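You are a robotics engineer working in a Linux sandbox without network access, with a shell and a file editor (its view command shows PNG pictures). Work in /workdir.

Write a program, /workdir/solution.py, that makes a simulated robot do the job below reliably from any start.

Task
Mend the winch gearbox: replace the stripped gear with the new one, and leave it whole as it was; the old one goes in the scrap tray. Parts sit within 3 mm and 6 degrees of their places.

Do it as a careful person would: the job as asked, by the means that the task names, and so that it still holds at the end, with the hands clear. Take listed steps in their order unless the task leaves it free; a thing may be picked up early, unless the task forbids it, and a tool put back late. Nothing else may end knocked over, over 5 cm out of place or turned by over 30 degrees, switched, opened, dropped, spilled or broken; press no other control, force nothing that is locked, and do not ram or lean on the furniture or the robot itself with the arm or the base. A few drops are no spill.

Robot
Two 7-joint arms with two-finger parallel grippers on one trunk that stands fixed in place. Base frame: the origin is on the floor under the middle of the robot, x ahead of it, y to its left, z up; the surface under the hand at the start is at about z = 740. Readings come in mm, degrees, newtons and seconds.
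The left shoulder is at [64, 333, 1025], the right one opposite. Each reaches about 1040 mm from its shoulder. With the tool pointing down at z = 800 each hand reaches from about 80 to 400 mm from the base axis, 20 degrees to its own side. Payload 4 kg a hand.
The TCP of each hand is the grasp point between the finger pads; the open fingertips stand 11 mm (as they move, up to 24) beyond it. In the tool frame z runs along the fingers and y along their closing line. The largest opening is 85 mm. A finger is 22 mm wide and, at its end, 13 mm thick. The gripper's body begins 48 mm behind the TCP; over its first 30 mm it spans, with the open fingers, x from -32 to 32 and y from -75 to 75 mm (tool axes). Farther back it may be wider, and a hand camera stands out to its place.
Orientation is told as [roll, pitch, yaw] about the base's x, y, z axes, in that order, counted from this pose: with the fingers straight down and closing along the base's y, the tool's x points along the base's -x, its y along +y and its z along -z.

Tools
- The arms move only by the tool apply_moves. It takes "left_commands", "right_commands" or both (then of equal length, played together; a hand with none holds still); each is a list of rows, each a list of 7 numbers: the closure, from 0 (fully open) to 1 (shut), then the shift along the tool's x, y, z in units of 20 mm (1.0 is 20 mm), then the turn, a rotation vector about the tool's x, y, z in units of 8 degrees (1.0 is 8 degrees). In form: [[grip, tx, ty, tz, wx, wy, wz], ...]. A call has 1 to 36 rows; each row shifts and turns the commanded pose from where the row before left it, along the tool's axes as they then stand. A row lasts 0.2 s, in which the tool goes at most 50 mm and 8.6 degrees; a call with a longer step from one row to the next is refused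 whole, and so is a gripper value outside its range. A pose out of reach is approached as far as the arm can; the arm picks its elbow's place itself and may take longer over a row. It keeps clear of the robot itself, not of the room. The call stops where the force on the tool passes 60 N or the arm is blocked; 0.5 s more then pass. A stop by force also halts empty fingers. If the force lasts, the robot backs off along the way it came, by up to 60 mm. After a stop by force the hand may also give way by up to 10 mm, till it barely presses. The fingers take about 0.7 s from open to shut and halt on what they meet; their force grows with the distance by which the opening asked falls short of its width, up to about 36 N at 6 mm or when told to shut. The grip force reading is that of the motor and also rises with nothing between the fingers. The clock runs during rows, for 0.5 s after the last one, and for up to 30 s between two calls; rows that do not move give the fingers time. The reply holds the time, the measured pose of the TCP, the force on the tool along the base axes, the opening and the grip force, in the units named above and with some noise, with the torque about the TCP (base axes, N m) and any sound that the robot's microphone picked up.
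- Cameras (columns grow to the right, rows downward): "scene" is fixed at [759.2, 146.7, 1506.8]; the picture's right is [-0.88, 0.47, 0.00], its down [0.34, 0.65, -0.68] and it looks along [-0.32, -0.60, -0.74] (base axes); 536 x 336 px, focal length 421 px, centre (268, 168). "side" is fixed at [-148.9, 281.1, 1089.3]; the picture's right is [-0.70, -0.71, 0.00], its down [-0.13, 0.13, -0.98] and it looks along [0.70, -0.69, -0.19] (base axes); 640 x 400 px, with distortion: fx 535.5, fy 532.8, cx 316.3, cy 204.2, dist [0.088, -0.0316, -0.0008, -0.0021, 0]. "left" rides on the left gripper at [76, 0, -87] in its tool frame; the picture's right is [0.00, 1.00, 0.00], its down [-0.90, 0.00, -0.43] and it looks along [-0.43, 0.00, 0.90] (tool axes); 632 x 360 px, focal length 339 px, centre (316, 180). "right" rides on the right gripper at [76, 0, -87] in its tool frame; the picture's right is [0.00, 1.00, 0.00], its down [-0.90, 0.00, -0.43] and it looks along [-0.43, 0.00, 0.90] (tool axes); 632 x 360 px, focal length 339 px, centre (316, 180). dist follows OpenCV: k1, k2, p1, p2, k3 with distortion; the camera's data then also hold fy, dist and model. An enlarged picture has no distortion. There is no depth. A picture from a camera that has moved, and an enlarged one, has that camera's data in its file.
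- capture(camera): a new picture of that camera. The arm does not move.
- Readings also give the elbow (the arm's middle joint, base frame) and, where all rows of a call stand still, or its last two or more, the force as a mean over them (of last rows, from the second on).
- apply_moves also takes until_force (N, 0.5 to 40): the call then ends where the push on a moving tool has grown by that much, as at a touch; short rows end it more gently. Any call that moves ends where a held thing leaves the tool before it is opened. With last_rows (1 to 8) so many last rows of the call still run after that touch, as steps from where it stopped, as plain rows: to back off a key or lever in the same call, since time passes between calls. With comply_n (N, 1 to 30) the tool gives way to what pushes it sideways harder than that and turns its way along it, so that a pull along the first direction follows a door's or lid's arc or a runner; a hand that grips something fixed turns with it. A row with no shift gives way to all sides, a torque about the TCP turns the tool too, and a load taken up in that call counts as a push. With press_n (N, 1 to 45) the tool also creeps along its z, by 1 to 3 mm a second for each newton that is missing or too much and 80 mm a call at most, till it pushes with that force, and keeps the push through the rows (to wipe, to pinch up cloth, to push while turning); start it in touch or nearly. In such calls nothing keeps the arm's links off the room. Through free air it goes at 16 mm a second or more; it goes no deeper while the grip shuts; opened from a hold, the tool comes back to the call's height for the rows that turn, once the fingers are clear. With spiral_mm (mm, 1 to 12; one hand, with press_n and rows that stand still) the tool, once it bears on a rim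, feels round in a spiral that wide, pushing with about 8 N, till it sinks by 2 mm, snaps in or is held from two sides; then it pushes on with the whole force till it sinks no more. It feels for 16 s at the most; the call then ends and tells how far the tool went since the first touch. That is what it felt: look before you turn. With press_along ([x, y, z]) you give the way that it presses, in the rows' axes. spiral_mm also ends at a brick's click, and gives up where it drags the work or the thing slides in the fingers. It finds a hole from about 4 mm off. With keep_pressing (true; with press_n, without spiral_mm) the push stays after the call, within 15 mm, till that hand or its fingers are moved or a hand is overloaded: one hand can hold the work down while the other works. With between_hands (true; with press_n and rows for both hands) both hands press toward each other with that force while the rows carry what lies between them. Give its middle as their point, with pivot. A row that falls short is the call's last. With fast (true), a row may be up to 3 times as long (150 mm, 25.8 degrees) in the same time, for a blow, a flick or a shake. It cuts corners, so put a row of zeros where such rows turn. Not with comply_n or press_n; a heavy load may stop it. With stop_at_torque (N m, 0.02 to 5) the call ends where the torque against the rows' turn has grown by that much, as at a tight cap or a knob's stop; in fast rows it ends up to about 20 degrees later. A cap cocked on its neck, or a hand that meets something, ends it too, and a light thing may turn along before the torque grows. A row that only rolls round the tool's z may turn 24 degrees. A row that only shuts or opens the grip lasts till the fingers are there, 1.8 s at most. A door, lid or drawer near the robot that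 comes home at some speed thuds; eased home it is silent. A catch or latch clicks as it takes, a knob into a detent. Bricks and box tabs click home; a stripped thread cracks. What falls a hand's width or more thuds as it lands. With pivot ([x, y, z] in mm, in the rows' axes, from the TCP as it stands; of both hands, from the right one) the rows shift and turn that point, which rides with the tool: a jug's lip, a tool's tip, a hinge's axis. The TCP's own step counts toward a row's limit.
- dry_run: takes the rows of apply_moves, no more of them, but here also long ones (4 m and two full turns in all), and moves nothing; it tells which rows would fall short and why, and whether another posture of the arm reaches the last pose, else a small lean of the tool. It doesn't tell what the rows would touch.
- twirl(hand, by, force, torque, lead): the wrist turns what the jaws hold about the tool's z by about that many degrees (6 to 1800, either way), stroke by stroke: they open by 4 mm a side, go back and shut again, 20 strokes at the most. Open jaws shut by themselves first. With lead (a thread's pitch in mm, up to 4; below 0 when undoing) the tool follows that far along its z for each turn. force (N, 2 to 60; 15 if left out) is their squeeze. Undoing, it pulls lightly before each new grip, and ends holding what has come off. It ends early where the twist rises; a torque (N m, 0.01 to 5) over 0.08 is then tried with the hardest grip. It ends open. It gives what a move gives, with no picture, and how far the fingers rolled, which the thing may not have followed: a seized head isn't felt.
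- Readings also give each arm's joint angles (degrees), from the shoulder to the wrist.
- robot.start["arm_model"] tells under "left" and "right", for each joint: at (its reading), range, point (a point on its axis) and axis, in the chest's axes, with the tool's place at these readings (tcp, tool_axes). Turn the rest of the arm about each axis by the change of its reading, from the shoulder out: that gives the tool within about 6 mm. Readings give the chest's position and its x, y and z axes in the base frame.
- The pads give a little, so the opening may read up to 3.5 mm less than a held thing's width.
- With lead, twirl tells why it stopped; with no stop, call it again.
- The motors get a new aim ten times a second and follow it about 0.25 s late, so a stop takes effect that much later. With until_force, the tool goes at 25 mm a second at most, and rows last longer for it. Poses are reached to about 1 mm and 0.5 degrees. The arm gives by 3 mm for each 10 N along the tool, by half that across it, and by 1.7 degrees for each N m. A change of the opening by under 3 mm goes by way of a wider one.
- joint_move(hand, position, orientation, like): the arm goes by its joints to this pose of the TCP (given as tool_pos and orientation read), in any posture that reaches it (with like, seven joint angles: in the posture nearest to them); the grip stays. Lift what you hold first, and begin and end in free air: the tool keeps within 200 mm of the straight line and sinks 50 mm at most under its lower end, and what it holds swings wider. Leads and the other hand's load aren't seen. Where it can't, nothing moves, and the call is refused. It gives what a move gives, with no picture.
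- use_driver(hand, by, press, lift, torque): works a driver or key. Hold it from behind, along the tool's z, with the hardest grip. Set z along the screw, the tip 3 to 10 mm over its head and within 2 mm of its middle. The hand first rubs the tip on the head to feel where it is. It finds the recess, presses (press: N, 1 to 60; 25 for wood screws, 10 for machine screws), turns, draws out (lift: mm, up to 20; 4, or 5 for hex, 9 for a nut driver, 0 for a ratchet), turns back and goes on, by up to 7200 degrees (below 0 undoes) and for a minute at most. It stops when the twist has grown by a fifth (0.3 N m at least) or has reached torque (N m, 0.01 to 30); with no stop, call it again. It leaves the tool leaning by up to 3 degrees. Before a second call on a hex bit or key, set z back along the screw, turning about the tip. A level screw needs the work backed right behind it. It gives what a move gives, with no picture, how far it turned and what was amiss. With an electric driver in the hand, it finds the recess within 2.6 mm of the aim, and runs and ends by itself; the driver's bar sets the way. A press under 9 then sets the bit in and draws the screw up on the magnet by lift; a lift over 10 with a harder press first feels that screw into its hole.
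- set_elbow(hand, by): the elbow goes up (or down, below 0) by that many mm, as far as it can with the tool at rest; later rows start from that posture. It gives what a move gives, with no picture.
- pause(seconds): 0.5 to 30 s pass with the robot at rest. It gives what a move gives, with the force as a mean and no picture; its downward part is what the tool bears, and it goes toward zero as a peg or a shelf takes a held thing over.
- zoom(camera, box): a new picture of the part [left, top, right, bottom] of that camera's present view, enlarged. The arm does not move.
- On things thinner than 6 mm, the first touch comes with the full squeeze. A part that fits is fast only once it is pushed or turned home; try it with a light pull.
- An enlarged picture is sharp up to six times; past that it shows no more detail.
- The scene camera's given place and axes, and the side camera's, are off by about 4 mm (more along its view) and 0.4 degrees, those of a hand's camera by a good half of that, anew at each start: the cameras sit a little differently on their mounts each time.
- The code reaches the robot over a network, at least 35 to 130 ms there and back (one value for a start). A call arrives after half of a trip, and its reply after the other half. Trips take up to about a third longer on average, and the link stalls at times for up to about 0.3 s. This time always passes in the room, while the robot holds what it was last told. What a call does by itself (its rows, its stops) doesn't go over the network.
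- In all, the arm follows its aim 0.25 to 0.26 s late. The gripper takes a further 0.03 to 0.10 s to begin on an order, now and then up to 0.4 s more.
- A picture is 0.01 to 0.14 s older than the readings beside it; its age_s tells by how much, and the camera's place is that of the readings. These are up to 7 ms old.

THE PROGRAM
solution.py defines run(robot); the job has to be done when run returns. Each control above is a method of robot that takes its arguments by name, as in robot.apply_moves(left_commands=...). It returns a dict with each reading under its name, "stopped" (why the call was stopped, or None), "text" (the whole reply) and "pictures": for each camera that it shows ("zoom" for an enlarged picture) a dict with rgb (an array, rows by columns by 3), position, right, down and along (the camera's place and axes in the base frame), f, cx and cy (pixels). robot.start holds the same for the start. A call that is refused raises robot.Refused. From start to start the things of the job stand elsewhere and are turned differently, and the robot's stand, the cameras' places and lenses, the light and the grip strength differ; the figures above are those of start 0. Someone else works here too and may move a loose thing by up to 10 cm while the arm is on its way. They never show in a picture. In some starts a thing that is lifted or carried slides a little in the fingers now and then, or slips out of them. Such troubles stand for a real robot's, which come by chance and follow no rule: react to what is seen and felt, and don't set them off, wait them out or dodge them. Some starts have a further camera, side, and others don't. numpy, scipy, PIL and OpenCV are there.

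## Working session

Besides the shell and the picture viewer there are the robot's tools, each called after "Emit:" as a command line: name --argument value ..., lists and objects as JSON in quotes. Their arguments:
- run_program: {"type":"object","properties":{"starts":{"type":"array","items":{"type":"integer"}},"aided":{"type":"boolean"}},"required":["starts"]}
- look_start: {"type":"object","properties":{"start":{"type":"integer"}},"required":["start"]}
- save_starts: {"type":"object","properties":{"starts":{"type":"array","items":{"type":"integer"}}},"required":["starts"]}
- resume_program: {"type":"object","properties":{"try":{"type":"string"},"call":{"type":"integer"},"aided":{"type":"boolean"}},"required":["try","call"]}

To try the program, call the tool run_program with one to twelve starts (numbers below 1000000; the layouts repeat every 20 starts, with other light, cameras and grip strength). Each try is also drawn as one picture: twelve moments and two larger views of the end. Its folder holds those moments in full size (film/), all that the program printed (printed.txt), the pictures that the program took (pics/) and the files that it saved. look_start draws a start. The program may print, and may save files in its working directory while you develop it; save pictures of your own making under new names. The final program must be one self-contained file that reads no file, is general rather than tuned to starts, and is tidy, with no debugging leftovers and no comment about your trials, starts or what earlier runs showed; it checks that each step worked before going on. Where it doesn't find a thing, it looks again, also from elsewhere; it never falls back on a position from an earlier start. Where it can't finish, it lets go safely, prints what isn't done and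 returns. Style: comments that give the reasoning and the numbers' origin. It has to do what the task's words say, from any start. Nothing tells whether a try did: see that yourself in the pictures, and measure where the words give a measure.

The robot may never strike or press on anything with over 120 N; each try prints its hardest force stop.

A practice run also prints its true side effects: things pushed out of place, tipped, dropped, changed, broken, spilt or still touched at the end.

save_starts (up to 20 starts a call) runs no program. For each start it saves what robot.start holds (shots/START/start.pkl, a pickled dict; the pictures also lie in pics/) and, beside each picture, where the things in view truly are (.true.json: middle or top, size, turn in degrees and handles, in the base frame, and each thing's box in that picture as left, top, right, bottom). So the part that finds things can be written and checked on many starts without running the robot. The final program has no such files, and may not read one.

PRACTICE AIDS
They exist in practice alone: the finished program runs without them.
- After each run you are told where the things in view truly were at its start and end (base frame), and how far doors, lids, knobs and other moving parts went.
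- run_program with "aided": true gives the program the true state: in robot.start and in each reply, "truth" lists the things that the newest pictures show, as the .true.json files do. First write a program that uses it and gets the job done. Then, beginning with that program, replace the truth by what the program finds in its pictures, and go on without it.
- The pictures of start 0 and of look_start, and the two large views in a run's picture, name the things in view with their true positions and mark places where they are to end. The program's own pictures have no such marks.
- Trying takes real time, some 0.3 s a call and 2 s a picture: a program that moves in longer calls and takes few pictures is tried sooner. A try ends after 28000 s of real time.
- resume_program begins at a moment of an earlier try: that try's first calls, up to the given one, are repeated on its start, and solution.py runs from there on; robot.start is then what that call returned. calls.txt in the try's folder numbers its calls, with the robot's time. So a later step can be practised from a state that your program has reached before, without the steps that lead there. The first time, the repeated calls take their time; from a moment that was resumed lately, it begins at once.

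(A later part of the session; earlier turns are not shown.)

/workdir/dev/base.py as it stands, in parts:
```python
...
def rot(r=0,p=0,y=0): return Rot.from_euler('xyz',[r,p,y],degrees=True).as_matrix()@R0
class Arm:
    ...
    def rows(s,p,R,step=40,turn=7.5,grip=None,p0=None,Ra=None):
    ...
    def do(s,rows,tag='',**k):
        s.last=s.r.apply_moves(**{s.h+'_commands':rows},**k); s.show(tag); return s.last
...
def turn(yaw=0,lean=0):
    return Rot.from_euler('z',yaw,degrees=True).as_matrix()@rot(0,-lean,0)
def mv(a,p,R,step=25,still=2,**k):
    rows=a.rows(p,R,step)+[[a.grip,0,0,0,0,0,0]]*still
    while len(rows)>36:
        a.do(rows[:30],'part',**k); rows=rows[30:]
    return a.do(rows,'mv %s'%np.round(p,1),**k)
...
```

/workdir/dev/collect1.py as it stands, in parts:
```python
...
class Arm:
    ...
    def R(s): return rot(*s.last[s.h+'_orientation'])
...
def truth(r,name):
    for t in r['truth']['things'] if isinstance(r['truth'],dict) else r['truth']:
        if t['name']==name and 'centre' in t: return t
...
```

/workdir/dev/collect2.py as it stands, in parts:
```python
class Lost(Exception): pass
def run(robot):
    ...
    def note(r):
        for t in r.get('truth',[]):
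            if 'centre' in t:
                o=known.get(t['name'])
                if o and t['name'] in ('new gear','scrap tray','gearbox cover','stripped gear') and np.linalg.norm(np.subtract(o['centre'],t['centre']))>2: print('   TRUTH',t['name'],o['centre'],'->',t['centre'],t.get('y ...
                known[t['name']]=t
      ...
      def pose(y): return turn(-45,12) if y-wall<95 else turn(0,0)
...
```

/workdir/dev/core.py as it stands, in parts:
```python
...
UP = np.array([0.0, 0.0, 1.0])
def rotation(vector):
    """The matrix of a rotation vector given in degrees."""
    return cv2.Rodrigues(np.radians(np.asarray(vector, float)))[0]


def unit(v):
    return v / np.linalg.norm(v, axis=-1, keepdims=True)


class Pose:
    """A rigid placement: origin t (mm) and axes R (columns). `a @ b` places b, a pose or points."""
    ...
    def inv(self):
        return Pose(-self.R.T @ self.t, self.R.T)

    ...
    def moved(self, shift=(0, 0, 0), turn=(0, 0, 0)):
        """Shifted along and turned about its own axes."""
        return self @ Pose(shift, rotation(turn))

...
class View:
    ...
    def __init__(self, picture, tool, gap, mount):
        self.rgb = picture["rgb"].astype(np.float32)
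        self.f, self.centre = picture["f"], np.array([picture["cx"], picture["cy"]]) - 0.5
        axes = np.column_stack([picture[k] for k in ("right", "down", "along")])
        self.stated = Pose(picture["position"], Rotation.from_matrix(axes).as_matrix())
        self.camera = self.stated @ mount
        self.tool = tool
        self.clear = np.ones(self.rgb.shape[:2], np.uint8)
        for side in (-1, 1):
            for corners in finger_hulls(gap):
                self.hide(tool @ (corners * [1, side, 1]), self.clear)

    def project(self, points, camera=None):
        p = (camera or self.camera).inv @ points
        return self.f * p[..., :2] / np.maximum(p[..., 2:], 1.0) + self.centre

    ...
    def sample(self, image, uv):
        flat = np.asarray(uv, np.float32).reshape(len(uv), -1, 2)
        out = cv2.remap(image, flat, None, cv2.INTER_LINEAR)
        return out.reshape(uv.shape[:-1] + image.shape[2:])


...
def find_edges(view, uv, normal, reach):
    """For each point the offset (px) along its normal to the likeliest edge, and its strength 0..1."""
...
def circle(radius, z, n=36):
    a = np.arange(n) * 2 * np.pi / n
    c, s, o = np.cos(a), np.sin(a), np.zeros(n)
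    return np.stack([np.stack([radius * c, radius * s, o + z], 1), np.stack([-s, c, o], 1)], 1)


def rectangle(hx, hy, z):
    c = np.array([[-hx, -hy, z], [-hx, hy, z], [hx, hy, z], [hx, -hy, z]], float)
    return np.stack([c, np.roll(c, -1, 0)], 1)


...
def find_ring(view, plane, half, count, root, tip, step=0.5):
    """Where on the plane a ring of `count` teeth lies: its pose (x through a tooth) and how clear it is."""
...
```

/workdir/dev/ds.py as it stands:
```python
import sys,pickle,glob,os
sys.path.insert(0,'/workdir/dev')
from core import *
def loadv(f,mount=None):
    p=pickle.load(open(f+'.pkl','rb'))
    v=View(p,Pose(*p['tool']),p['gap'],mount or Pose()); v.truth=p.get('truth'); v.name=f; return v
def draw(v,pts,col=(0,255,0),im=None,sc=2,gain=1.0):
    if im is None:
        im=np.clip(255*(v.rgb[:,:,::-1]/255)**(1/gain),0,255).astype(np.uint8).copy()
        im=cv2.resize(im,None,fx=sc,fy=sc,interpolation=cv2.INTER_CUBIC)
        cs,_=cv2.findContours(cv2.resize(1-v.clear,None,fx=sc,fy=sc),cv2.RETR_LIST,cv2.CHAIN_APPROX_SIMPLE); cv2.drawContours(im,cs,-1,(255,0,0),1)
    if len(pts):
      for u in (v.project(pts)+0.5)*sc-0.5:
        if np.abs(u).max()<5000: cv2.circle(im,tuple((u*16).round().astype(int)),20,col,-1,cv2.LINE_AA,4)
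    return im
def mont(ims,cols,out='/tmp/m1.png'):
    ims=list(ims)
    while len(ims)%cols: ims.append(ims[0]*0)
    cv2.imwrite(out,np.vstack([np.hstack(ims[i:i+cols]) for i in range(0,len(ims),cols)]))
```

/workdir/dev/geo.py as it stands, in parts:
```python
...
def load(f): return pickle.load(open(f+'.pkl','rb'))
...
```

View /tmp/m1.png

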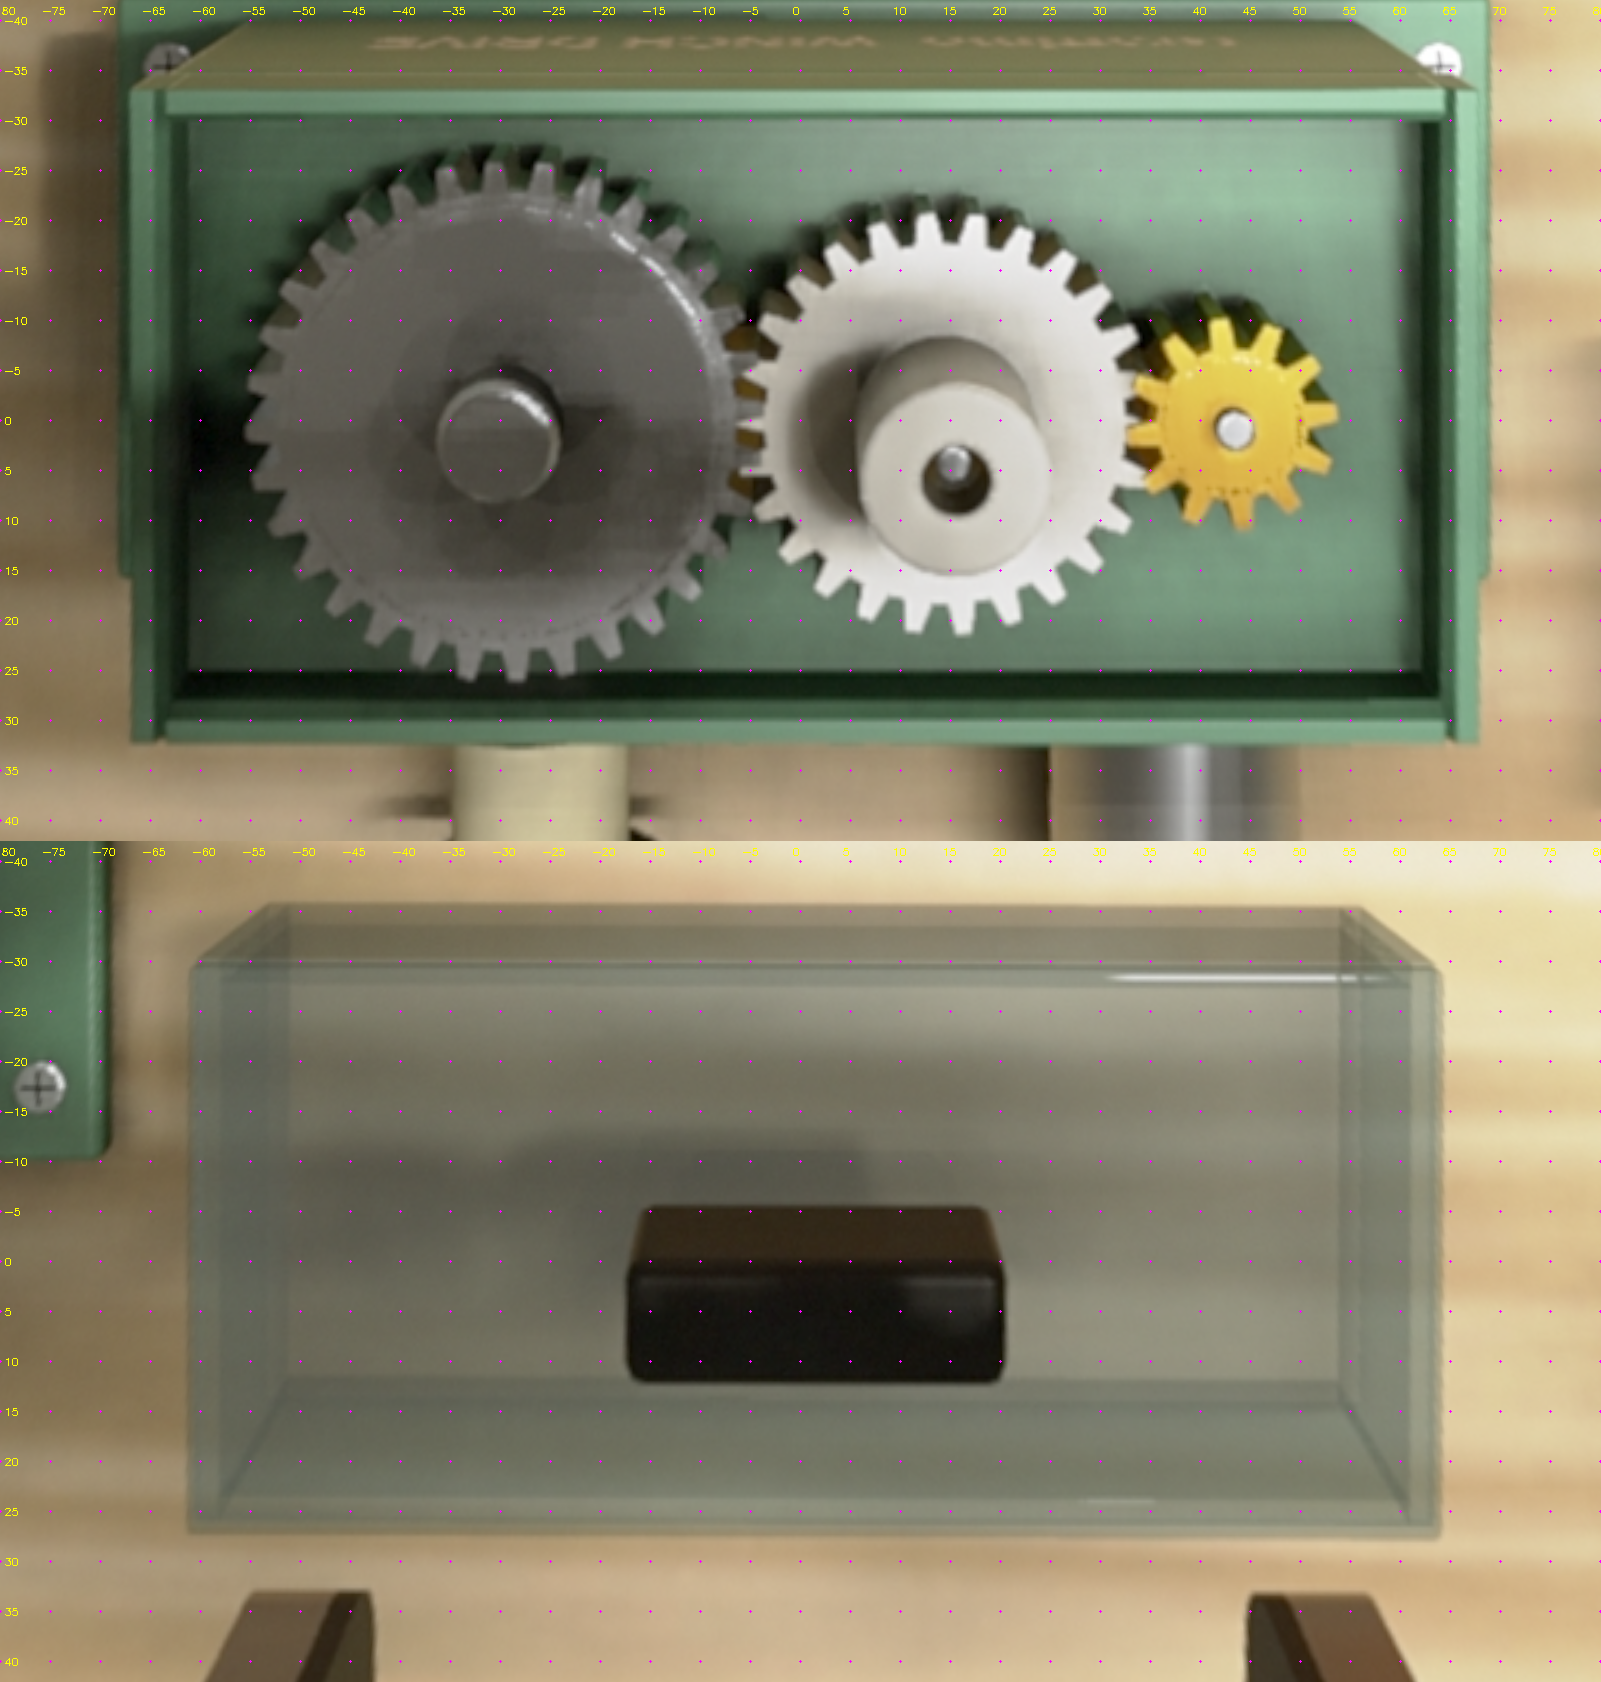

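```bash
cd /workdir; cat >> dev/core.py <<'E'


def block(hx, hy, z0, z1, eye):
    """The straight edges that outline a block for this eye: those between a face seen and one unseen."""
    low, high = np.array([-hx, -hy, z0], float), np.array([hx, hy, z1], float)
    ends = []
    for axis in range(3):
        i, j = (axis + 1) % 3, (axis + 2) % 3
        for at_i, seen_i in ((low[i], eye[i] < low[i]), (high[i], eye[i] > high[i])):
            for at_j, seen_j in ((low[j], eye[j] < low[j]), (high[j], eye[j] > high[j])):
                if seen_i != seen_j:
                    edge = np.array([low, high])
                    edge[:, i], edge[:, j] = at_i, at_j
                    ends.append(edge)
    return np.array(ends)
E
cat > dev/bundle.py <<'E'
import sys; sys.path.insert(0,'/workdir/dev')
from ds import *
from functools import lru_cache
from scipy.optimize import least_squares
D=dict(yb=-29.3,yp=42.7,zb=787,zp=787,tb=25.7,rb=22.7,fb=1.4,hb=.8,tp=10.5,rp=7.5,fp=1.23,hp=.83,rx=32.6,ry=67.5,zr=786,ix=30.3,iy=65.2,
       hx=5,hy=18,hz=44,hz0=28,cx=29,cy=64,cz=28,ys=14.2,zs=797.5,rs=1.5,zw=779,rw=6.8,gz=787,gt=21,gr=18,gf=1.4,gh=.8,hr=9,hzz=801,br=3.3,seat=778)
names=list(D); d0=np.array([D[k] for k in names],float)
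teeth=lru_cache(200)(teeth)
def ls(ends,n): 
    s=(np.arange(n)[None,:,None]+1)/(n+1); a,b=ends[:,:1],ends[:,1:]
    P=a+s*(b-a); return np.stack([P,np.broadcast_to(unit(b-a),P.shape)],2).reshape(-1,2,3)
def put(E,pose): return np.stack([pose@E[:,0],E[:,1]@pose.R.T],1)
def model(d,v,ph):
    d=dict(zip(names,d)); out={}; kind=v.kind
    if kind in('cb','pk'):
        C=Pose([0,0,d['seat']]) if kind=='cb' else Pose(v.C+[ph[0],ph[1],740],rotation(UP*ph[2]))
        def blk(hx,hy,z0,z1,key):
            if key not in v.__dict__: v.__dict__[key]=np.sign(block(hx,hy,z0,z1,C.inv@(v.stated.t-v.G))-[0,0,(z0+z1)/2])
            return v.__dict__[key]*[hx,hy,(z1-z0)/2]+[0,0,(z0+z1)/2]
        out['handle']=put(ls(blk(d['hx'],d['hy'],d['hz0'],d['hz'],'k1'),6),C)
        out['cover'+kind]=put(ls(rectangle(d['cx'],d['cy'],d['cz']) if kind=='cb' else blk(d['cx'],d['cy'],0,d['cz'],'k2'),15),C)
        if kind=='pk': return out
    else:
        out['rimin']=ls(rectangle(d['ix'],d['iy'],d['zr']),15)
    out['big']=put(teeth(32,d['rb'],d['tb'],d['fb'],d['hb']),Pose([0,d['yb'],d['zb']],rotation(UP*ph[0])))
    out['pin']=put(teeth(12,d['rp'],d['tp'],d['fp'],d['hp']),Pose([0,d['yp'],d['zp']],rotation(UP*ph[1])))
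    out['rim']=ls(rectangle(d['rx'],d['ry'],d['zr']),20)
    if kind=='eb':
        out['washer']=put(circle(d['rw'],d['zw'],24),Pose([0,d['ys'],0]))
        out['tip']=put(circle(d['rs'],d['zs'],12),Pose([0,d['ys'],0]))
    if kind=='ob':
        out['old']=put(teeth(26,d['gr'],d['gt'],d['gf'],d['gh']),Pose([0,d['ys'],d['gz']],rotation(UP*ph[2])))
        out['hub']=put(np.concatenate([circle(d['hr'],d['hzz'],30),circle(d['br'],d['hzz'],16)]),Pose([0,d['ys'],0]))
    return out
sets=[]
for dd in sorted(glob.glob('runs/008*'))+sorted(glob.glob('runs/011*')):
    vs=[]
    for k in ['cb','ob','eb']:
        for i in range(4):
            if os.path.exists(f'{dd}/{k}{i}.pkl'): v=loadv(f'{dd}/{k}{i}'); v.kind=k; vs.append(v)
    for n in ['old_pre','done0']:
      if os.path.exists(f'{dd}/{n}.pkl') and '011' in dd: v=loadv(f'{dd}/{n}'); v.kind='ob'; vs.append(v)
    G=np.array(vs[0].truth['gearbox cover']['centre'])*[1,1,0]
    obs=[]
    for v in vs:
        a,_,_=find_ring(v,Pose(G+[0,-29,787]),(8,8),32,22.7,25.7,0.33); b,_,_=find_ring(v,Pose(G+[0,43,787]),(8,8),12,7.5,10.5,0.33)
        c,_,_=find_ring(v,Pose(G+[0,14,787]),(8,8),26,18,21,0.33)
        v.ph=np.array([a.yaw,b.yaw,c.yaw]); obs.append(v.project(np.array([a.t,b.t])))
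    f=lambda m: np.concatenate([(v.project(G+np.array([[0,-29.3,787],[0,42.7,787]]),v.stated.moved(m[:3],m[3:]))-o).ravel() for v,o in zip(vs,obs)]+[m[:3]/2,m[3:]/.25])
    m=least_squares(f,np.zeros(6)).x
    for n in ['park1','park3']:
      if os.path.exists(f'{dd}/{n}.pkl'): v=loadv(f'{dd}/{n}'); v.kind='pk'; v.C=np.array(v.truth['gearbox cover']['centre'])*[1,1,0]-G; v.ph=np.zeros(3); vs.append(v)
    for v in vs: v.G=G
    sets.append(dict(name=dd,vs=vs,G=G,m=m))
def unpack(x,si):
    o=len(names)+sum(8+3*len(s['vs']) for s in sets[:si]); return o
x=np.concatenate([d0]+[np.concatenate([s['m'],[0,0]]+[v.ph for v in s['vs']]) for s in sets]); x0=x.copy()
for si in range(len(sets)): x0[unpack(x,si):][:6]=0
sig=np.concatenate([np.ones(len(names))*1]+[np.concatenate([[3,3,3,.3,.3,.3],[.5,.5]]+[[3,3,3]]*len(s['vs'])) for s in sets])
def pts(x,si,vi,o):
    s=sets[si]; v=s['vs'][vi]
    M=model(x[:len(names)],v,x[o+8+3*vi:o+11+3*vi]); E=np.concatenate(list(M.values()))
    cam=v.stated.moved(x[o:o+3],x[o+3:o+6]); P=E[:,0]+s['G']+[x[o+6],x[o+7],0]
    return v.project(P,cam),E,M,P,cam
for reach in [6,5,4,3,3,2,2,2,1.5,1.5]:
    H=np.diag(1/sig**2); g=(x-x0)/sig**2; stat={}
    for si,s in enumerate(sets):
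        o=unpack(x,si)
        for vi,v in enumerate(s['vs']):
            uv,E,M,P,cam=pts(x,si,vi,o); u2=v.project(P+.1*E[:,1],cam); lab=np.concatenate([[k]*len(e) for k,e in M.items()]); t=unit(u2-uv); n=t[:,::-1]*[1,-1]
            off,w=find_edges(v,uv,n,reach); ok=v.sample(v.clear,uv)>0; w=w*ok/(1+(off/max(.6,reach/3))**2)*0.3
            idx=list(range(len(names)))+list(range(o,o+8))+list(range(o+8+3*vi,o+11+3*vi))
            J=[]
            for j in idx:
                y=x.copy(); y[j]+=1e-3; J.append(((pts(y,si,vi,o)[0]-uv)*n).sum(1)/1e-3)
            J=np.array(J).T
            H[np.ix_(idx,idx)]+=J.T@(J*w[:,None]); g[idx]-=J.T@(w*off)
            for k in set(lab): stat.setdefault(k,[]).append((w[lab==k].sum()/0.3/max(1,ok[lab==k].sum())))
            v.P=P; v.camera=cam
    x=x-np.linalg.solve(H,g)
    print(reach,{str(k):round(float(np.mean(a)),2) for k,a in stat.items()})
print({k:round(float(a),2) for k,a in zip(names,x)})
for si,s in enumerate(sets):
    o=unpack(x,si); print(s['name'],np.round(x[o:o+8],2))
pickle.dump({s['name']:x[unpack(x,si):][:6] for si,s in enumerate(sets)},open('dev/mounts.pkl','wb'))
mont([draw(v,v.P,gain=1.5,sc=1.5) for v in [sets[0]['vs'][i] for i in (0,2,4,7,10,12)]],2)
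E
export OMP_NUM_THREADS=1; time python dev/bundle.py
```

```text
6 {'covercb': 0.41, 'big': 0.62, 'rim': 0.58, 'handle': 0.54, 'pin': 0.68, 'hub': 0.63, 'rimin': 0.69, 'old': 0.61, 'washer': 0.63, 'tip': 0.6, 'coverpk': 0.57}
5 {'covercb': 0.55, 'big': 0.73, 'rim': 0.66, 'handle': 0.76, 'pin': 0.79, 'hub': 0.77, 'rimin': 0.8, 'old': 0.7, 'washer': 0.7, 'tip': 0.77, 'coverpk': 0.88}
4 {'covercb': 0.65, 'big': 0.78, 'rim': 0.71, 'handle': 0.82, 'pin': 0.84, 'hub': 0.78, 'rimin': 0.86, 'old': 0.71, 'washer': 0.72, 'tip': 0.84, 'coverpk': 0.9}
3 {'covercb': 0.64, 'big': 0.76, 'rim': 0.67, 'handle': 0.77, 'pin': 0.82, 'hub': 0.72, 'rimin': 0.82, 'old': 0.67, 'washer': 0.67, 'tip': 0.79, 'coverpk': 0.88}
3 {'covercb': 0.64, 'big': 0.77, 'rim': 0.67, 'handle': 0.77, 'pin': 0.83, 'hub': 0.72, 'rimin': 0.82, 'old': 0.67, 'washer': 0.67, 'tip': 0.79, 'coverpk': 0.88}
2 {'covercb': 0.57, 'big': 0.7, 'rim': 0.59, 'handle': 0.67, 'pin': 0.75, 'hub': 0.62, 'rimin': 0.74, 'old': 0.59, 'washer': 0.58, 'tip': 0.7, 'coverpk': 0.83}
2 {'covercb': 0.57, 'big': 0.7, 'rim': 0.59, 'handle': 0.67, 'pin': 0.75, 'hub': 0.62, 'rimin': 0.74, 'old': 0.59, 'washer': 0.58, 'tip': 0.7, 'coverpk': 0.84}
2 {'covercb': 0.57, 'big': 0.7, 'rim': 0.59, 'handle': 0.67, 'pin': 0.75, 'hub': 0.62, 'rimin': 0.73, 'old': 0.59, 'washer': 0.58, 'tip': 0.69, 'coverpk': 0.83}
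1.5 {'covercb': 0.55, 'big': 0.68, 'rim': 0.57, 'handle': 0.64, 'pin': 0.73, 'hub': 0.6, 'rimin': 0.71, 'old': 0.57, 'washer': 0.55, 'tip': 0.66, 'coverpk': 0.82}
1.5 {'covercb': 0.55, 'big': 0.68, 'rim': 0.57, 'handle': 0.64, 'pin': 0.73, 'hub': 0.6, 'rimin': 0.71, 'old': 0.57, 'washer': 0.55, 'tip': 0.66, 'coverpk': 0.82}
{'yb': -29.91, 'yp': 42.51, 'zb': 787.15, 'zp': 788.19, 'tb': 25.99, 'rb': 22.99, 'fb': 1.39, 'hb': 0.77, 'tp': 10.51, 'rp': 7.52, 'fp': 1.23, 'hp': 0.83, 'rx': 32.83, 'ry': 67.75, 'zr': 786.16, 'ix': 30.63, 'iy': 65.48, 'hx': 5.2, 'hy': 17.47, 'hz': 43.78, 'hz0': 28.46, 'cx': 28.79, 'cy': 63.68, 'cz': 27.93, 'ys': 14.05, 'zs': 797.68, 'rs': 1.54, 'zw': 778.94, 'rw': 6.82, 'gz': 787.12, 'gt': 21.02, 'gr': 18.03, 'gf': 1.37, 'gh': 0.78, 'hr': 8.91, 'hzz': 801.01, 'br': 3.31, 'seat': 777.97}
runs/008_start0 [-1.52  1.01  4.88  0.3  -0.2   0.05 -1.28 -1.07]
runs/008_start1 [ 1.16  3.12 -2.71  0.2  -0.12  0.03  1.16 -1.38]
runs/008_start14 [ 0.84  1.63  0.45  0.1   0.19  0.09  1.36 -1.33]
runs/011_start102 [-0.84  0.78  2.51 -0.15  0.35  0.02  1.6  -0.85]
runs/011_start103 [ 0.32  0.52 -0.56  0.12 -0.03  0.03  1.18 -1.54]
runs/011_start104 [-0.77  0.53 -0.9   0.15 -0.02 -0.05  0.06  0.83]
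runs/011_start105 [ 0.47 -1.51 -1.61  0.14 -0.04  0.11  0.61  0.62]
runs/011_start106 [-0.11 -1.63  3.83  0.31 -0.25 -0.05  1.5  -0.82]
runs/011_start107 [-2.52  0.08 -4.37  0.04 -0.    0.08  1.21  0.17]
runs/011_start108 [-0.54 -0.72 -1.22 -0.26 -0.2  -0.   -0.75  0.77]
runs/011_start109 [-0.82 -0.52 -0.46 -0.29 -0.15  0.11 -0.19 -1.69]
runs/011_start110 [-0.8   2.37  1.82  0.22 -0.04  0.16 -0.03 -2.16]
runs/011_start111 [ 0.94  1.48 -1.48 -0.02  0.16  0.07 -0.61  0.42]
runs/011_start112 [ 2.35  1.54  0.34  0.78 -0.29 -0.08  0.96  0.46]
runs/011_start113 [ 0.85  0.66 -1.92  0.07 -0.04 -0.06 -1.5  -0.27]
real	1m39.423s
user	1m36.075s
sys	0m2.263s
```

View /tmp/m1.png

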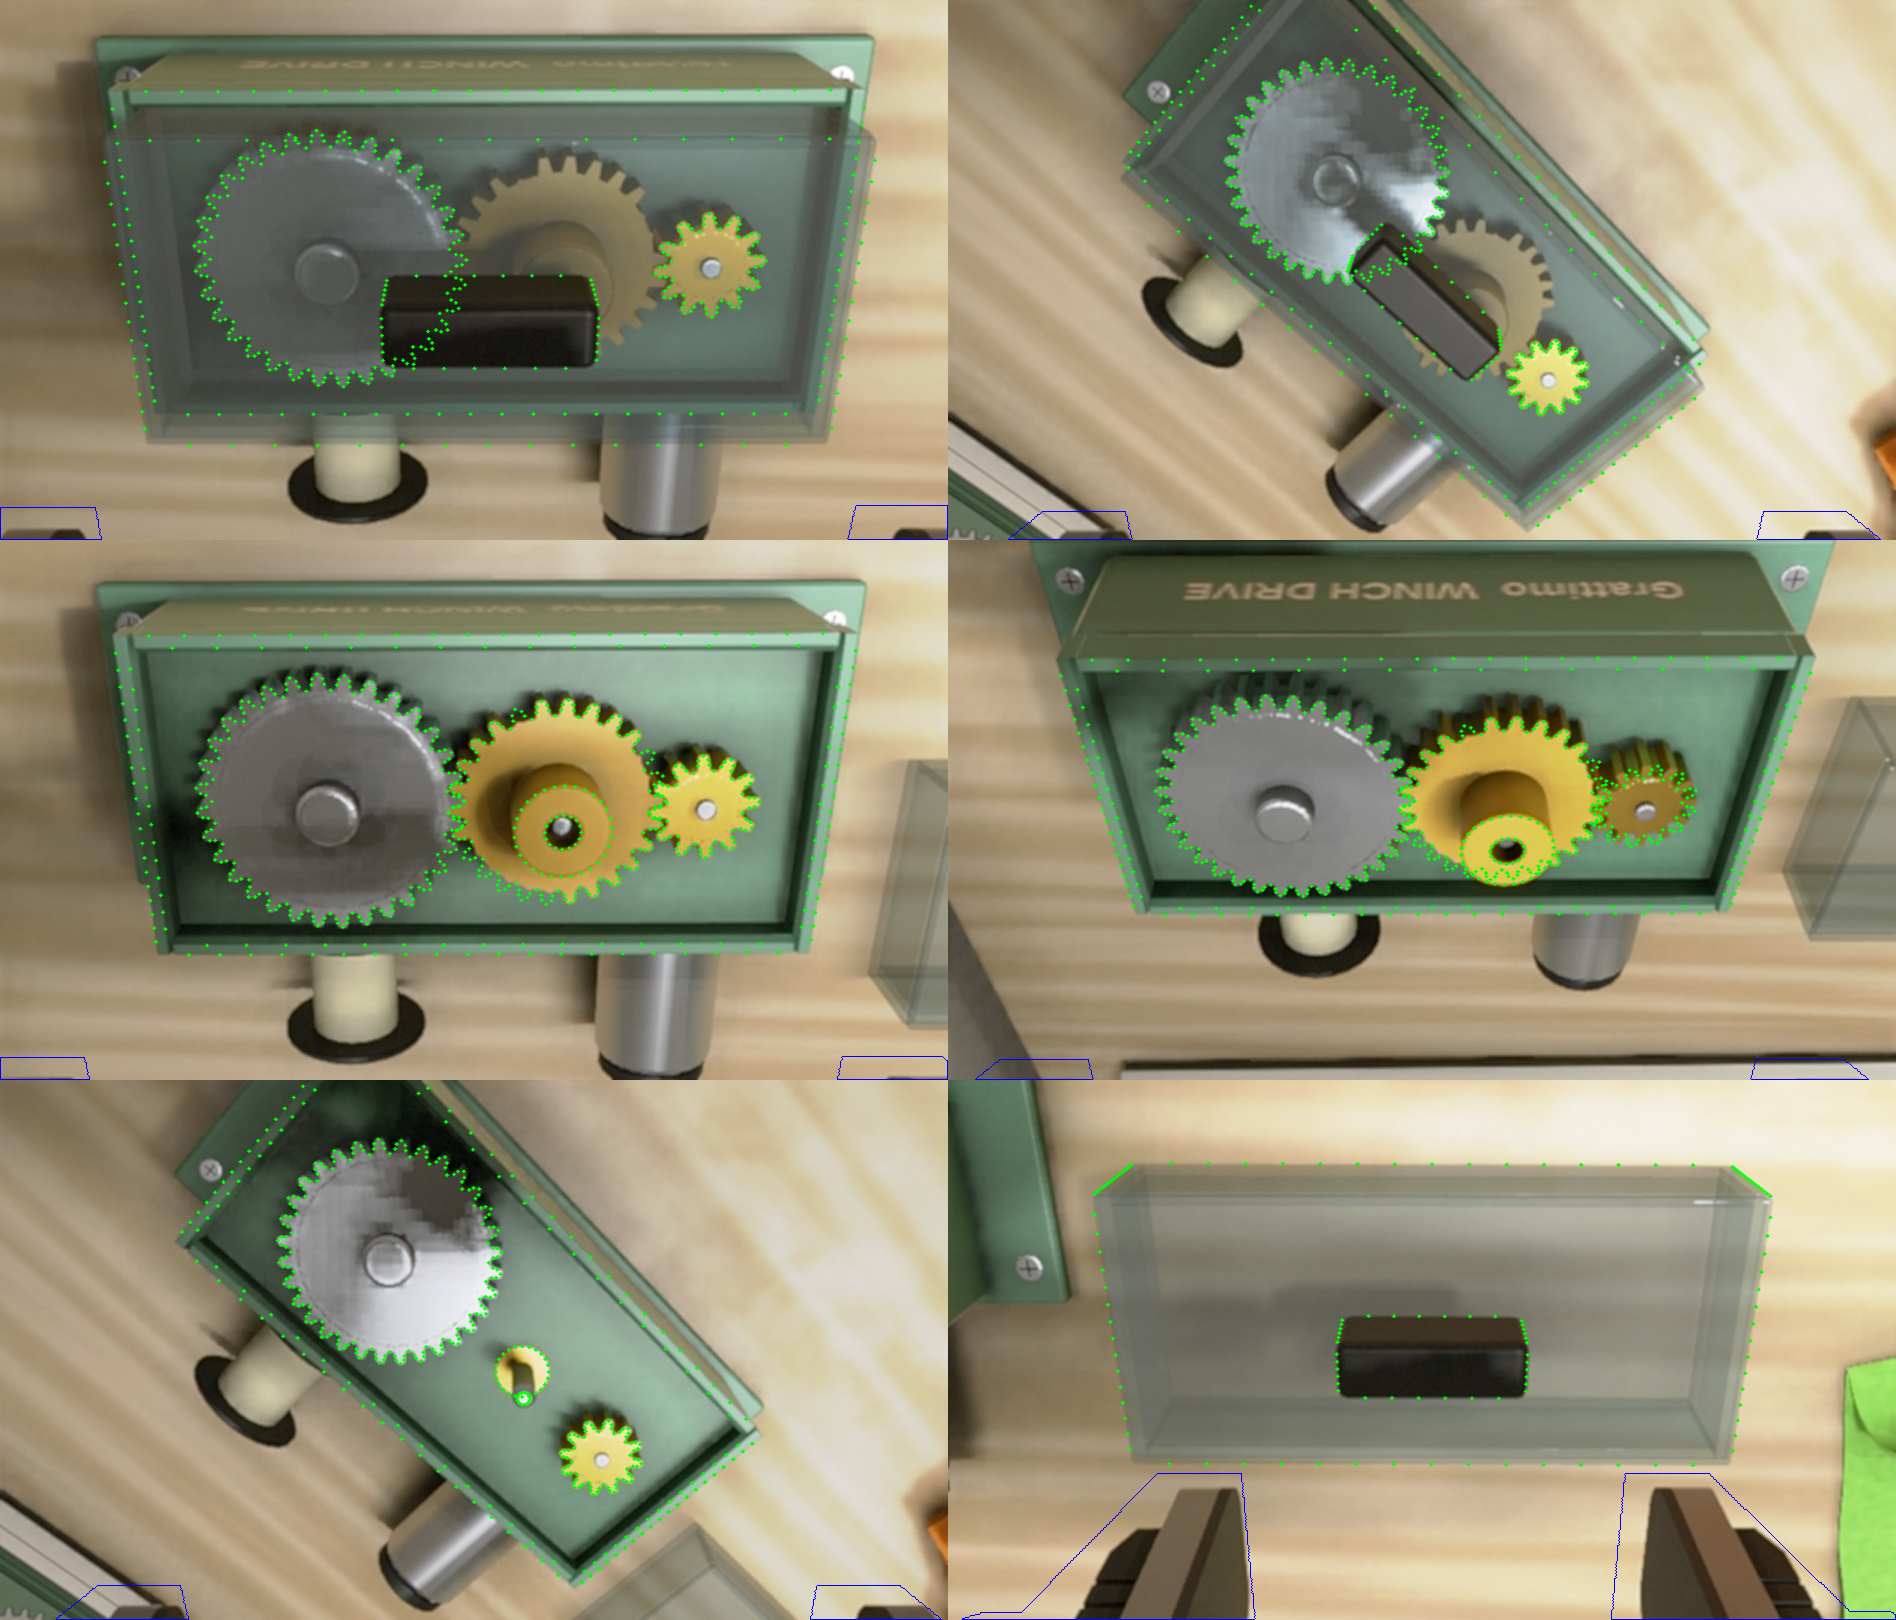

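```bash
cd /workdir; cat > /tmp/t.py <<'E'
import sys; sys.path.insert(0,'/workdir/dev')
from ds import *
for d in sorted(glob.glob('runs/008*'))+sorted(glob.glob('runs/011*')):
    A=[];b=[];W=[]
    for f in sorted(glob.glob(d+'/*.pkl')):
        v=loadv(f[:-4]); A.append(np.hstack([v.tool.R,np.eye(3)])); b.append(v.stated.t-v.tool.t)
        N=np.column_stack([[0,1,0],[-.9025,0,-.431],[-.431,0,.9025]])
        W.append(Rotation.from_matrix(v.stated.R@(v.tool.R@N).T).as_rotvec(degrees=True))
    A=np.vstack(A);b=np.concatenate(b); x=np.linalg.lstsq(A,b,rcond=None)[0]
    print(d[-8:],np.round(x,2),np.round(np.std(A@x-b),2),np.round(np.mean(W,0),3),np.round(np.std(W,0),3))
E
python /tmp/t.py
```

```text
8_start0 [ 7.567e+01 -8.000e-02 -8.709e+01 -1.540e+00 -5.600e-01 -3.000e-02] 0.15 [-0.009  0.009 -0.063] [0.027 0.032 0.031]
8_start1 [ 7.568e+01 -5.000e-02 -8.667e+01  8.100e-01 -9.300e-01  3.400e-01] 0.15 [-0.036  0.028 -0.011] [0.03  0.029 0.029]
_start14 [ 7.566e+01  6.000e-02 -8.730e+01  1.130e+00 -1.020e+00 -2.600e-01] 0.17 [ 0.003  0.008 -0.013] [0.031 0.025 0.032]
start102 [ 7.555e+01  3.500e-01 -8.719e+01  1.600e+00 -8.600e-01 -8.000e-02] 0.14 [ 0.029  0.038 -0.086] [0.032 0.028 0.032]
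start103 [ 7.562e+01  0.000e+00 -8.707e+01  9.700e-01 -1.030e+00 -1.000e-02] 0.2 [-0.081  0.017 -0.001] [0.022 0.023 0.028]
start104 [ 75.88   0.   -86.7   -0.17   1.19   0.32] 0.16 [ 0.025  0.005 -0.078] [0.029 0.029 0.025]
start105 [ 7.561e+01 -2.200e-01 -8.707e+01  8.600e-01  1.100e+00  2.000e-02] 0.2 [0.028 0.074 0.04 ] [0.026 0.027 0.026]
start106 [ 7.559e+01  2.000e-02 -8.769e+01  1.580e+00 -2.700e-01 -6.000e-01] 0.15 [-0.008  0.058  0.033] [0.023 0.03  0.029]
start107 [ 75.55  -0.18 -86.99   0.99   0.78   0.11] 0.55 [-0.127  0.014 -0.04 ] [0.067 0.037 0.094]
start108 [ 7.550e+01  2.400e-01 -8.712e+01 -1.240e+00  1.090e+00 -7.000e-02] 0.17 [-0.033  0.039 -0.019] [0.035 0.031 0.036]
start109 [ 75.25  -0.12 -86.72  -0.72  -1.54   0.34] 0.18 [ 0.054 -0.01   0.012] [0.037 0.036 0.033]
start110 [ 7.574e+01  1.300e-01 -8.655e+01  2.000e-02 -1.600e+00  4.200e-01] 0.16 [-0.039  0.043 -0.012] [0.027 0.037 0.031]
start111 [ 75.71  -0.15 -86.96  -0.91   0.9    0.09] 0.13 [-0.028  0.037  0.036] [0.017 0.024 0.04 ]
start112 [ 7.55e+01 -7.00e-02 -8.76e+01  8.50e-01  1.02e+00 -5.30e-01] 0.19 [ 0.012  0.101 -0.078] [0.03  0.031 0.059]
start113 [ 7.542e+01 -4.000e-02 -8.699e+01 -1.970e+00 -2.000e-01  4.000e-02] 0.17 [-0.008 -0.005 -0.062] [0.042 0.032 0.035]
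```

```bash
cd /workdir; python - <<'E'
import re
s=open('dev/core.py').read()
s=s.replace('''        axes = np.column_stack([picture[k] for k in ("right", "down", "along")])
        self.stated = Pose(picture["position"], Rotation.from_matrix(axes).as_matrix())
''','''        self.stated = tool @ Pose([75.6,0,-87], Rotation.from_matrix(np.column_stack([[0,1,0],[-.9025,0,-.431],[-.431,0,.9025]])).as_matrix())
''')
open('dev/core.py','w').write(s)
s=open('dev/bundle.py').read()
s=s.replace('yb=-29.3,yp=42.7,zb=787,zp=787,tb=25.7,rb=22.7','yb=-30,yp=42.5,zb=787,zp=788,tb=26,rb=23').replace('[0,-29.3,787],[0,42.7,787]','[0,-30,787],[0,42.5,787]').replace('[6,5,4,3,3,2,2,2,1.5,1.5]','[5,4,3,2,2,2]')
open('dev/bundle.py','w').write(s)
E
export OMP_NUM_THREADS=1; time python dev/bundle.py | tail -17
```

```text
2 {'big': 0.7, 'covercb': 0.58, 'pin': 0.75, 'rim': 0.6, 'handle': 0.68, 'hub': 0.63, 'rimin': 0.74, 'old': 0.58, 'tip': 0.72, 'washer': 0.6, 'coverpk': 0.86}
{'yb': -29.97, 'yp': 42.54, 'zb': 786.93, 'zp': 787.96, 'tb': 26.02, 'rb': 23.02, 'fb': 1.39, 'hb': 0.77, 'tp': 10.52, 'rp': 7.53, 'fp': 1.23, 'hp': 0.83, 'rx': 32.88, 'ry': 67.85, 'zr': 785.95, 'ix': 30.65, 'iy': 65.58, 'hx': 5.22, 'hy': 17.48, 'hz': 43.67, 'hz0': 28.48, 'cx': 28.85, 'cy': 63.77, 'cz': 27.79, 'ys': 14.01, 'zs': 797.39, 'rs': 1.55, 'zw': 778.67, 'rw': 6.84, 'gz': 786.96, 'gt': 21.05, 'gr': 18.05, 'gf': 1.37, 'gh': 0.78, 'hr': 8.93, 'hzz': 800.88, 'br': 3.31, 'seat': 777.88}
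runs/008_start0 [-2.17  0.48  4.58  0.26 -0.09  0.09  0.05 -0.53]
runs/008_start1 [ 1.22  2.7  -2.91  0.14 -0.14  0.02  0.34 -0.22]
runs/008_start14 [ 0.61  1.35  0.3   0.06  0.27  0.14  0.25 -0.23]
runs/011_start102 [-0.15  1.03  2.38 -0.07  0.23  0.08  0.04 -0.14]
runs/011_start103 [-0.01  1.13 -0.85  0.34  0.1   0.01  0.27 -0.17]
runs/011_start104 [-0.53 -0.43 -1.14 -0.03 -0.05 -0.01  0.17 -0.15]
runs/011_start105 [ 0.18 -1.37 -1.73  0.24  0.02  0.1  -0.02 -0.44]
runs/011_start106 [-0.05 -1.72  3.66  0.35 -0.26 -0.11 -0.16 -0.56]
runs/011_start107 [-2.07  0.09 -4.67  0.16 -0.13 -0.03  0.02 -0.49]
runs/011_start108 [-0.36 -0.43 -1.35 -0.11 -0.15  0.02  0.2  -0.09]
runs/011_start109 [-0.79  0.99 -0.61  0.13 -0.19  0.06  0.18 -0.41]
runs/011_start110 [-0.08  1.06  1.95 -0.06 -0.18  0.16  0.08 -0.3 ]
runs/011_start111 [ 0.96  1.73 -1.59  0.12  0.18  0.01  0.28 -0.29]
runs/011_start112 [ 1.68 -0.3   0.16  0.37 -0.04 -0.11  0.1  -0.21]
runs/011_start113 [-0.02  0.48 -2.23  0.08  0.08 -0.01  0.13 -0.28]
real	1m5.498s
user	1m2.989s
sys	0m1.847s
```

```bash
cd /workdir; python - <<'E'
import pickle,numpy as np
for i in range(20):
    s=pickle.load(open(f'shots/{i}/start.pkl','rb'))
    print(i,s['right_tool_pos'],s['right_orientation'],s['right_joint angles'][6],s['left_tool_pos'],s['left_orientation'])
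print([ (j['at'],j['range']) for j in (s['arm_model']['right']['joints'] if 'joints' in s['arm_model']['right'] else [])]); print(s['arm_model']['right'].keys())
E
cat > dev/exp3.py <<'E'
def run(robot):
    a=Arm(robot); a.show=lambda t='':0
    l=Arm(robot,'left'); l.show=lambda t='':0; mv(l,[420,220,1080],rot(),step=40,still=0)
    G=np.array([t['centre'] for t in robot.start['truth'] if t['name']=='gearbox cover'][0])
    rng=np.random.default_rng(0); p=a.pos; R=rot(); E=[]
    f=open('log.txt','w')
    for i in range(40):
        if i%8==0: q=G+[rng.uniform(-150,50),rng.uniform(0,100),rng.uniform(90,150)]; step=30
        elif i%8<4: q=p+[0,0,-8]; step=4
        else: q=p+rng.normal(0,1,3); step=4
        a.do(a.rows(q,R,step,p0=p,Ra=R)+[[0,0,0,0,0,0,0]]*(2 if i%8==0 else 0)); p=q
        print(i,np.round(a.pos-p,1),a.last['right_orientation'],file=f); E.append(a.pos-p)
    print(np.mean(E,0),np.std(E,0))
    mv(a,G+[-100,0,100],rot())
    for ang in [-60,90,270,330]:
        r=robot.dry_run(right_commands=[[0,0,0,0,0,0,-ang/8],[0,0,0,2,0,0,0]]); print(ang,{k:v for k,v in r.items()})
    for y in range(30,301,30):
        mv(a,G+[-100,0,100],turn(y)); print(y,a.pos,a.last['right_orientation'],a.last['right_elbow'],a.last['right_joint angles'],file=f)
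    mv(a,G+[-100,0,100],turn(270,12))
    for q in ([-100,-60,60],[96,-60,60],[-260,-60,60]):
        mv(a,G+q,turn(270,12)); print(q,a.pos,a.last['right_orientation'],a.last['right_elbow'],a.last['right_joint angles'],file=f)
    f.close()
E
cat dev/base.py dev/exp3.py > solution.py
```

```text
0 [297.6, -454.8, 1055.7] [0.0, 0.0, 0.0] -150.2 [453.6, -75.3, 1040.2] [0.0, 0.0, 0.0]
1 [280.7, -364.4, 1017.2] [0.0, 0.0, 0.0] -133.7 [376.3, -4.6, 1105.8] [0.0, 0.0, 0.1]
2 [357.4, -503.6, 1021.5] [0.0, 0.0, 0.0] -144.9 [455.6, -61.2, 1109.1] [0.0, 0.0, 0.0]
3 [314.9, -335.2, 1050.0] [0.0, 0.1, 0.0] -134.8 [375.2, -29.3, 1000.8] [0.0, 0.0, 0.1]
4 [494.1, -517.5, 1039.1] [0.0, 0.0, 0.0] -139.7 [374.0, -39.6, 1040.9] [0.0, 0.0, 0.0]
5 [290.2, -356.2, 1087.8] [0.1, -0.1, 0.0] -131.6 [372.9, -49.7, 1011.7] [0.0, 0.0, 0.0]
6 [426.5, -459.6, 1100.7] [0.0, -0.1, 0.0] -146.8 [453.9, -73.1, 1058.1] [0.0, 0.0, 0.0]
7 [296.9, -455.2, 1093.9] [0.0, 0.0, 0.0] -148.1 [373.2, -46.0, 1036.7] [0.0, 0.0, 0.1]
8 [369.7, -506.4, 1023.2] [0.0, 0.0, 0.0] -144.1 [454.5, -69.9, 1095.5] [0.0, 0.0, 0.0]
9 [287.2, -359.3, 1011.5] [0.0, 0.0, 0.0] -136.6 [374.8, -32.7, 1013.7] [0.0, 0.0, 0.1]
10 [300.6, -348.0, 1091.4] [0.0, 0.0, 0.0] -135.3 [541.9, -40.3, 1062.4] [0.0, 0.0, 0.0]
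11 [324.5, -493.8, 1074.5] [0.0, 0.0, 0.0] -148.0 [375.9, -13.1, 1022.1] [0.0, 0.0, 0.0]
12 [415.3, -499.6, 1024.9] [0.0, 0.0, 0.1] -143.9 [542.9, -20.7, 1068.7] [0.0, 0.0, 0.1]
13 [304.2, -344.8, 1106.3] [0.0, 0.0, 0.0] -137.3 [375.1, -29.6, 1032.3] [0.0, 0.0, 0.0]
14 [425.0, -461.0, 1102.6] [0.0, 0.0, 0.1] -147.0 [539.3, -68.0, 1063.8] [0.0, 0.0, 0.0]
15 [279.0, -365.1, 1095.8] [0.0, 0.1, 0.0] -140.2 [453.1, -78.1, 1070.5] [0.0, 0.0, 0.0]
16 [294.3, -353.1, 1102.7] [0.0, 0.0, 0.0] -133.3 [538.5, -73.9, 1023.9] [0.0, 0.0, 0.0]
17 [286.9, -359.3, 1048.3] [0.0, 0.0, 0.0] -132.3 [535.2, -94.5, 1014.6] [0.0, 0.0, 0.1]
18 [300.9, -348.0, 1051.4] [0.0, 0.0, 0.0] -136.3 [541.8, -43.8, 1075.8] [0.0, 0.0, 0.1]
19 [403.5, -450.3, 1000.4] [0.0, 0.0, 0.0] -152.5 [539.0, -68.2, 1066.5] [0.0, 0.0, 0.1]
[]
dict_keys(['at', 'range', 'point', 'axis', 'slides', 'tcp', 'tool_axes'])
```

Emit:
run_program --starts '[12]' --aided true

```text
start 12: the program ran to its end; ended at 76 s after 60 calls; force stops 0; side effects: none; picture: runs/012_start12/film.png
truly, at the start (base frame, mm): new gear middle [734.0, -514.0, 751.0], turned -86.0 degrees; gearbox cover middle [638.0, -442.0, 800.0], turned -90.0 degrees; stripped gear middle [638.0, -428.0, 790.0], turned -90.0 degrees; scrap tray top [498.0, -434.0, 744.0], turned -30.0 degrees; scrap tray middle [498.0, -434.0, 751.0], turned -30.0 degrees; microfiber cloth middle [694.0, -54.0, 759.0]; folded orange t-shirt middle [505.0, -202.0, 771.0], turned -89.0 degrees; folded orange t-shirt middle [508.0, -198.0, 750.0], turned -91.0 degrees; scrap cup middle [858.0, -38.0, 770.0], turned -100.0 degrees
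truly, at the end (base frame, mm): new gear middle [734.0, -514.0, 751.0], turned -86.0 degrees; gearbox cover middle [638.0, -442.0, 800.0], turned -90.0 degrees; stripped gear middle [638.0, -428.0, 790.0], turned -90.0 degrees; scrap tray top [498.0, -434.0, 744.0], turned -30.0 degrees; scrap tray middle [498.0, -434.0, 751.0], turned -30.0 degrees; folded orange t-shirt middle [505.0, -202.0, 771.0], turned -89.0 degrees; folded orange t-shirt middle [508.0, -198.0, 750.0], turned -91.0 degrees
2.0, 815.0]]}, {'name': 'stripped gear', 'centre': [638.0, -428.0, 790.0], 'size': [38.0, 38.0, 22.0], 'yaw': -90.0, 'tilt': 0, 'foot_top_z': [779.0, 801.0]}, {'name': 'scrap tray', 'top': [498.0, -434.0, 744.0], 'size': [89.0, 89.0], 'yaw': -30.0}, {'name': 'scrap tray', 'centre': [498.0, -434.0, 751.0], 'size': [95.0, 95.0, 22.0], 'yaw': -30.0, 'tilt': 0, 'foot_top_z': [740.0, 762.0]}, {'name': 'folded orange t-shirt', 'centre': [505.0, -202.0, 771.0], 'size': [189.0, 229.0, 21.0], 'yaw': -89.0, 'tilt': 0, 'foot_top_z': [758.0, 783.0]}, {'name': 'folded orange t-shirt', 'centre': [508.0, -198.0, 750.0], 'size': [189.0, 229.0, 21.0], 'yaw': -91.0, 'tilt': 0, 'foot_top_z': [738.0, 762.0]}, {'name': 'gearbox leaflet', 'centre': [902.0, -322.0, 873.0], 'size': [420.0, 193.0, 265.0], 'yaw': -92.0, 'tilt': 0, 'foot_top_z': [740.0, 1005.0]}, {'name': 'microfiber cloth', 'centre': [694.0, -54.0, 759.0], 'corners': [[673.0, 55.0, 741.0], [692.0, -180.0, 741.0], [774.0, -166.0, 741.0], [722.0, 42.0, 741.0]], 'top_z': 801.0}], 'pictures': {}}
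330 {'stopped': None, 'text': 'every row is in reach', 'every row is in reach': '', 'truth': [{'name': 'new gear', 'centre': [734.0, -514.0, 751.0], 'size': [38.0, 38.0, 22.0], 'yaw': -86.0, 'tilt': 0, 'foot_top_z': [740.0, 762.0]}, {'name': 'gearbox cover', 'centre': [638.0, -442.0, 800.0], 'size': [128.0, 58.0, 44.0], 'yaw': -90.0, 'tilt': 0, 'foot_top_z': [778.0, 822.0], 'handles': [[638.0, -442.0, 815.0]]}, {'name': 'stripped gear', 'centre': [638.0, -428.0, 790.0], 'size': [38.0, 38.0, 22.0], 'yaw': -90.0, 'tilt': 0, 'foot_top_z': [779.0, 801.0]}, {'name': 'scrap tray', 'top': [498.0, -434.0, 744.0], 'size': [89.0, 89.0], 'yaw': -30.0}, {'name': 'scrap tray', 'centre': [498.0, -434.0, 751.0], 'size': [95.0, 95.0, 22.0], 'yaw': -30.0, 'tilt': 0, 'foot_top_z': [740.0, 762.0]}, {'name': 'folded orange t-shirt', 'centre': [505.0, -202.0, 771.0], 'size': [189.0, 229.0, 21.0], 'yaw': -89.0, 'tilt': 0, 'foot_top_z': [758.0, 783.0]}, {'name': 'folded orange t-shirt', 'centre': [508.0, -198.0, 750.0], 'size': [189.0, 229.0, 21.0], 'yaw': -91.0, 'tilt': 0, 'foot_top_z': [738.0, 762.0]}, {'name': 'gearbox leaflet', 'centre': [902.0, -322.0, 873.0], 'size': [420.0, 193.0, 265.0], 'yaw': -92.0, 'tilt': 0, 'foot_top_z': [740.0, 1005.0]}, {'name': 'microfiber cloth', 'centre': [694.0, -54.0, 759.0], 'corners': [[673.0, 55.0, 741.0], [692.0, -180.0, 741.0], [774.0, -166.0, 741.0], [722.0, 42.0, 741.0]], 'top_z': 801.0}], 'pictures': {}}
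```

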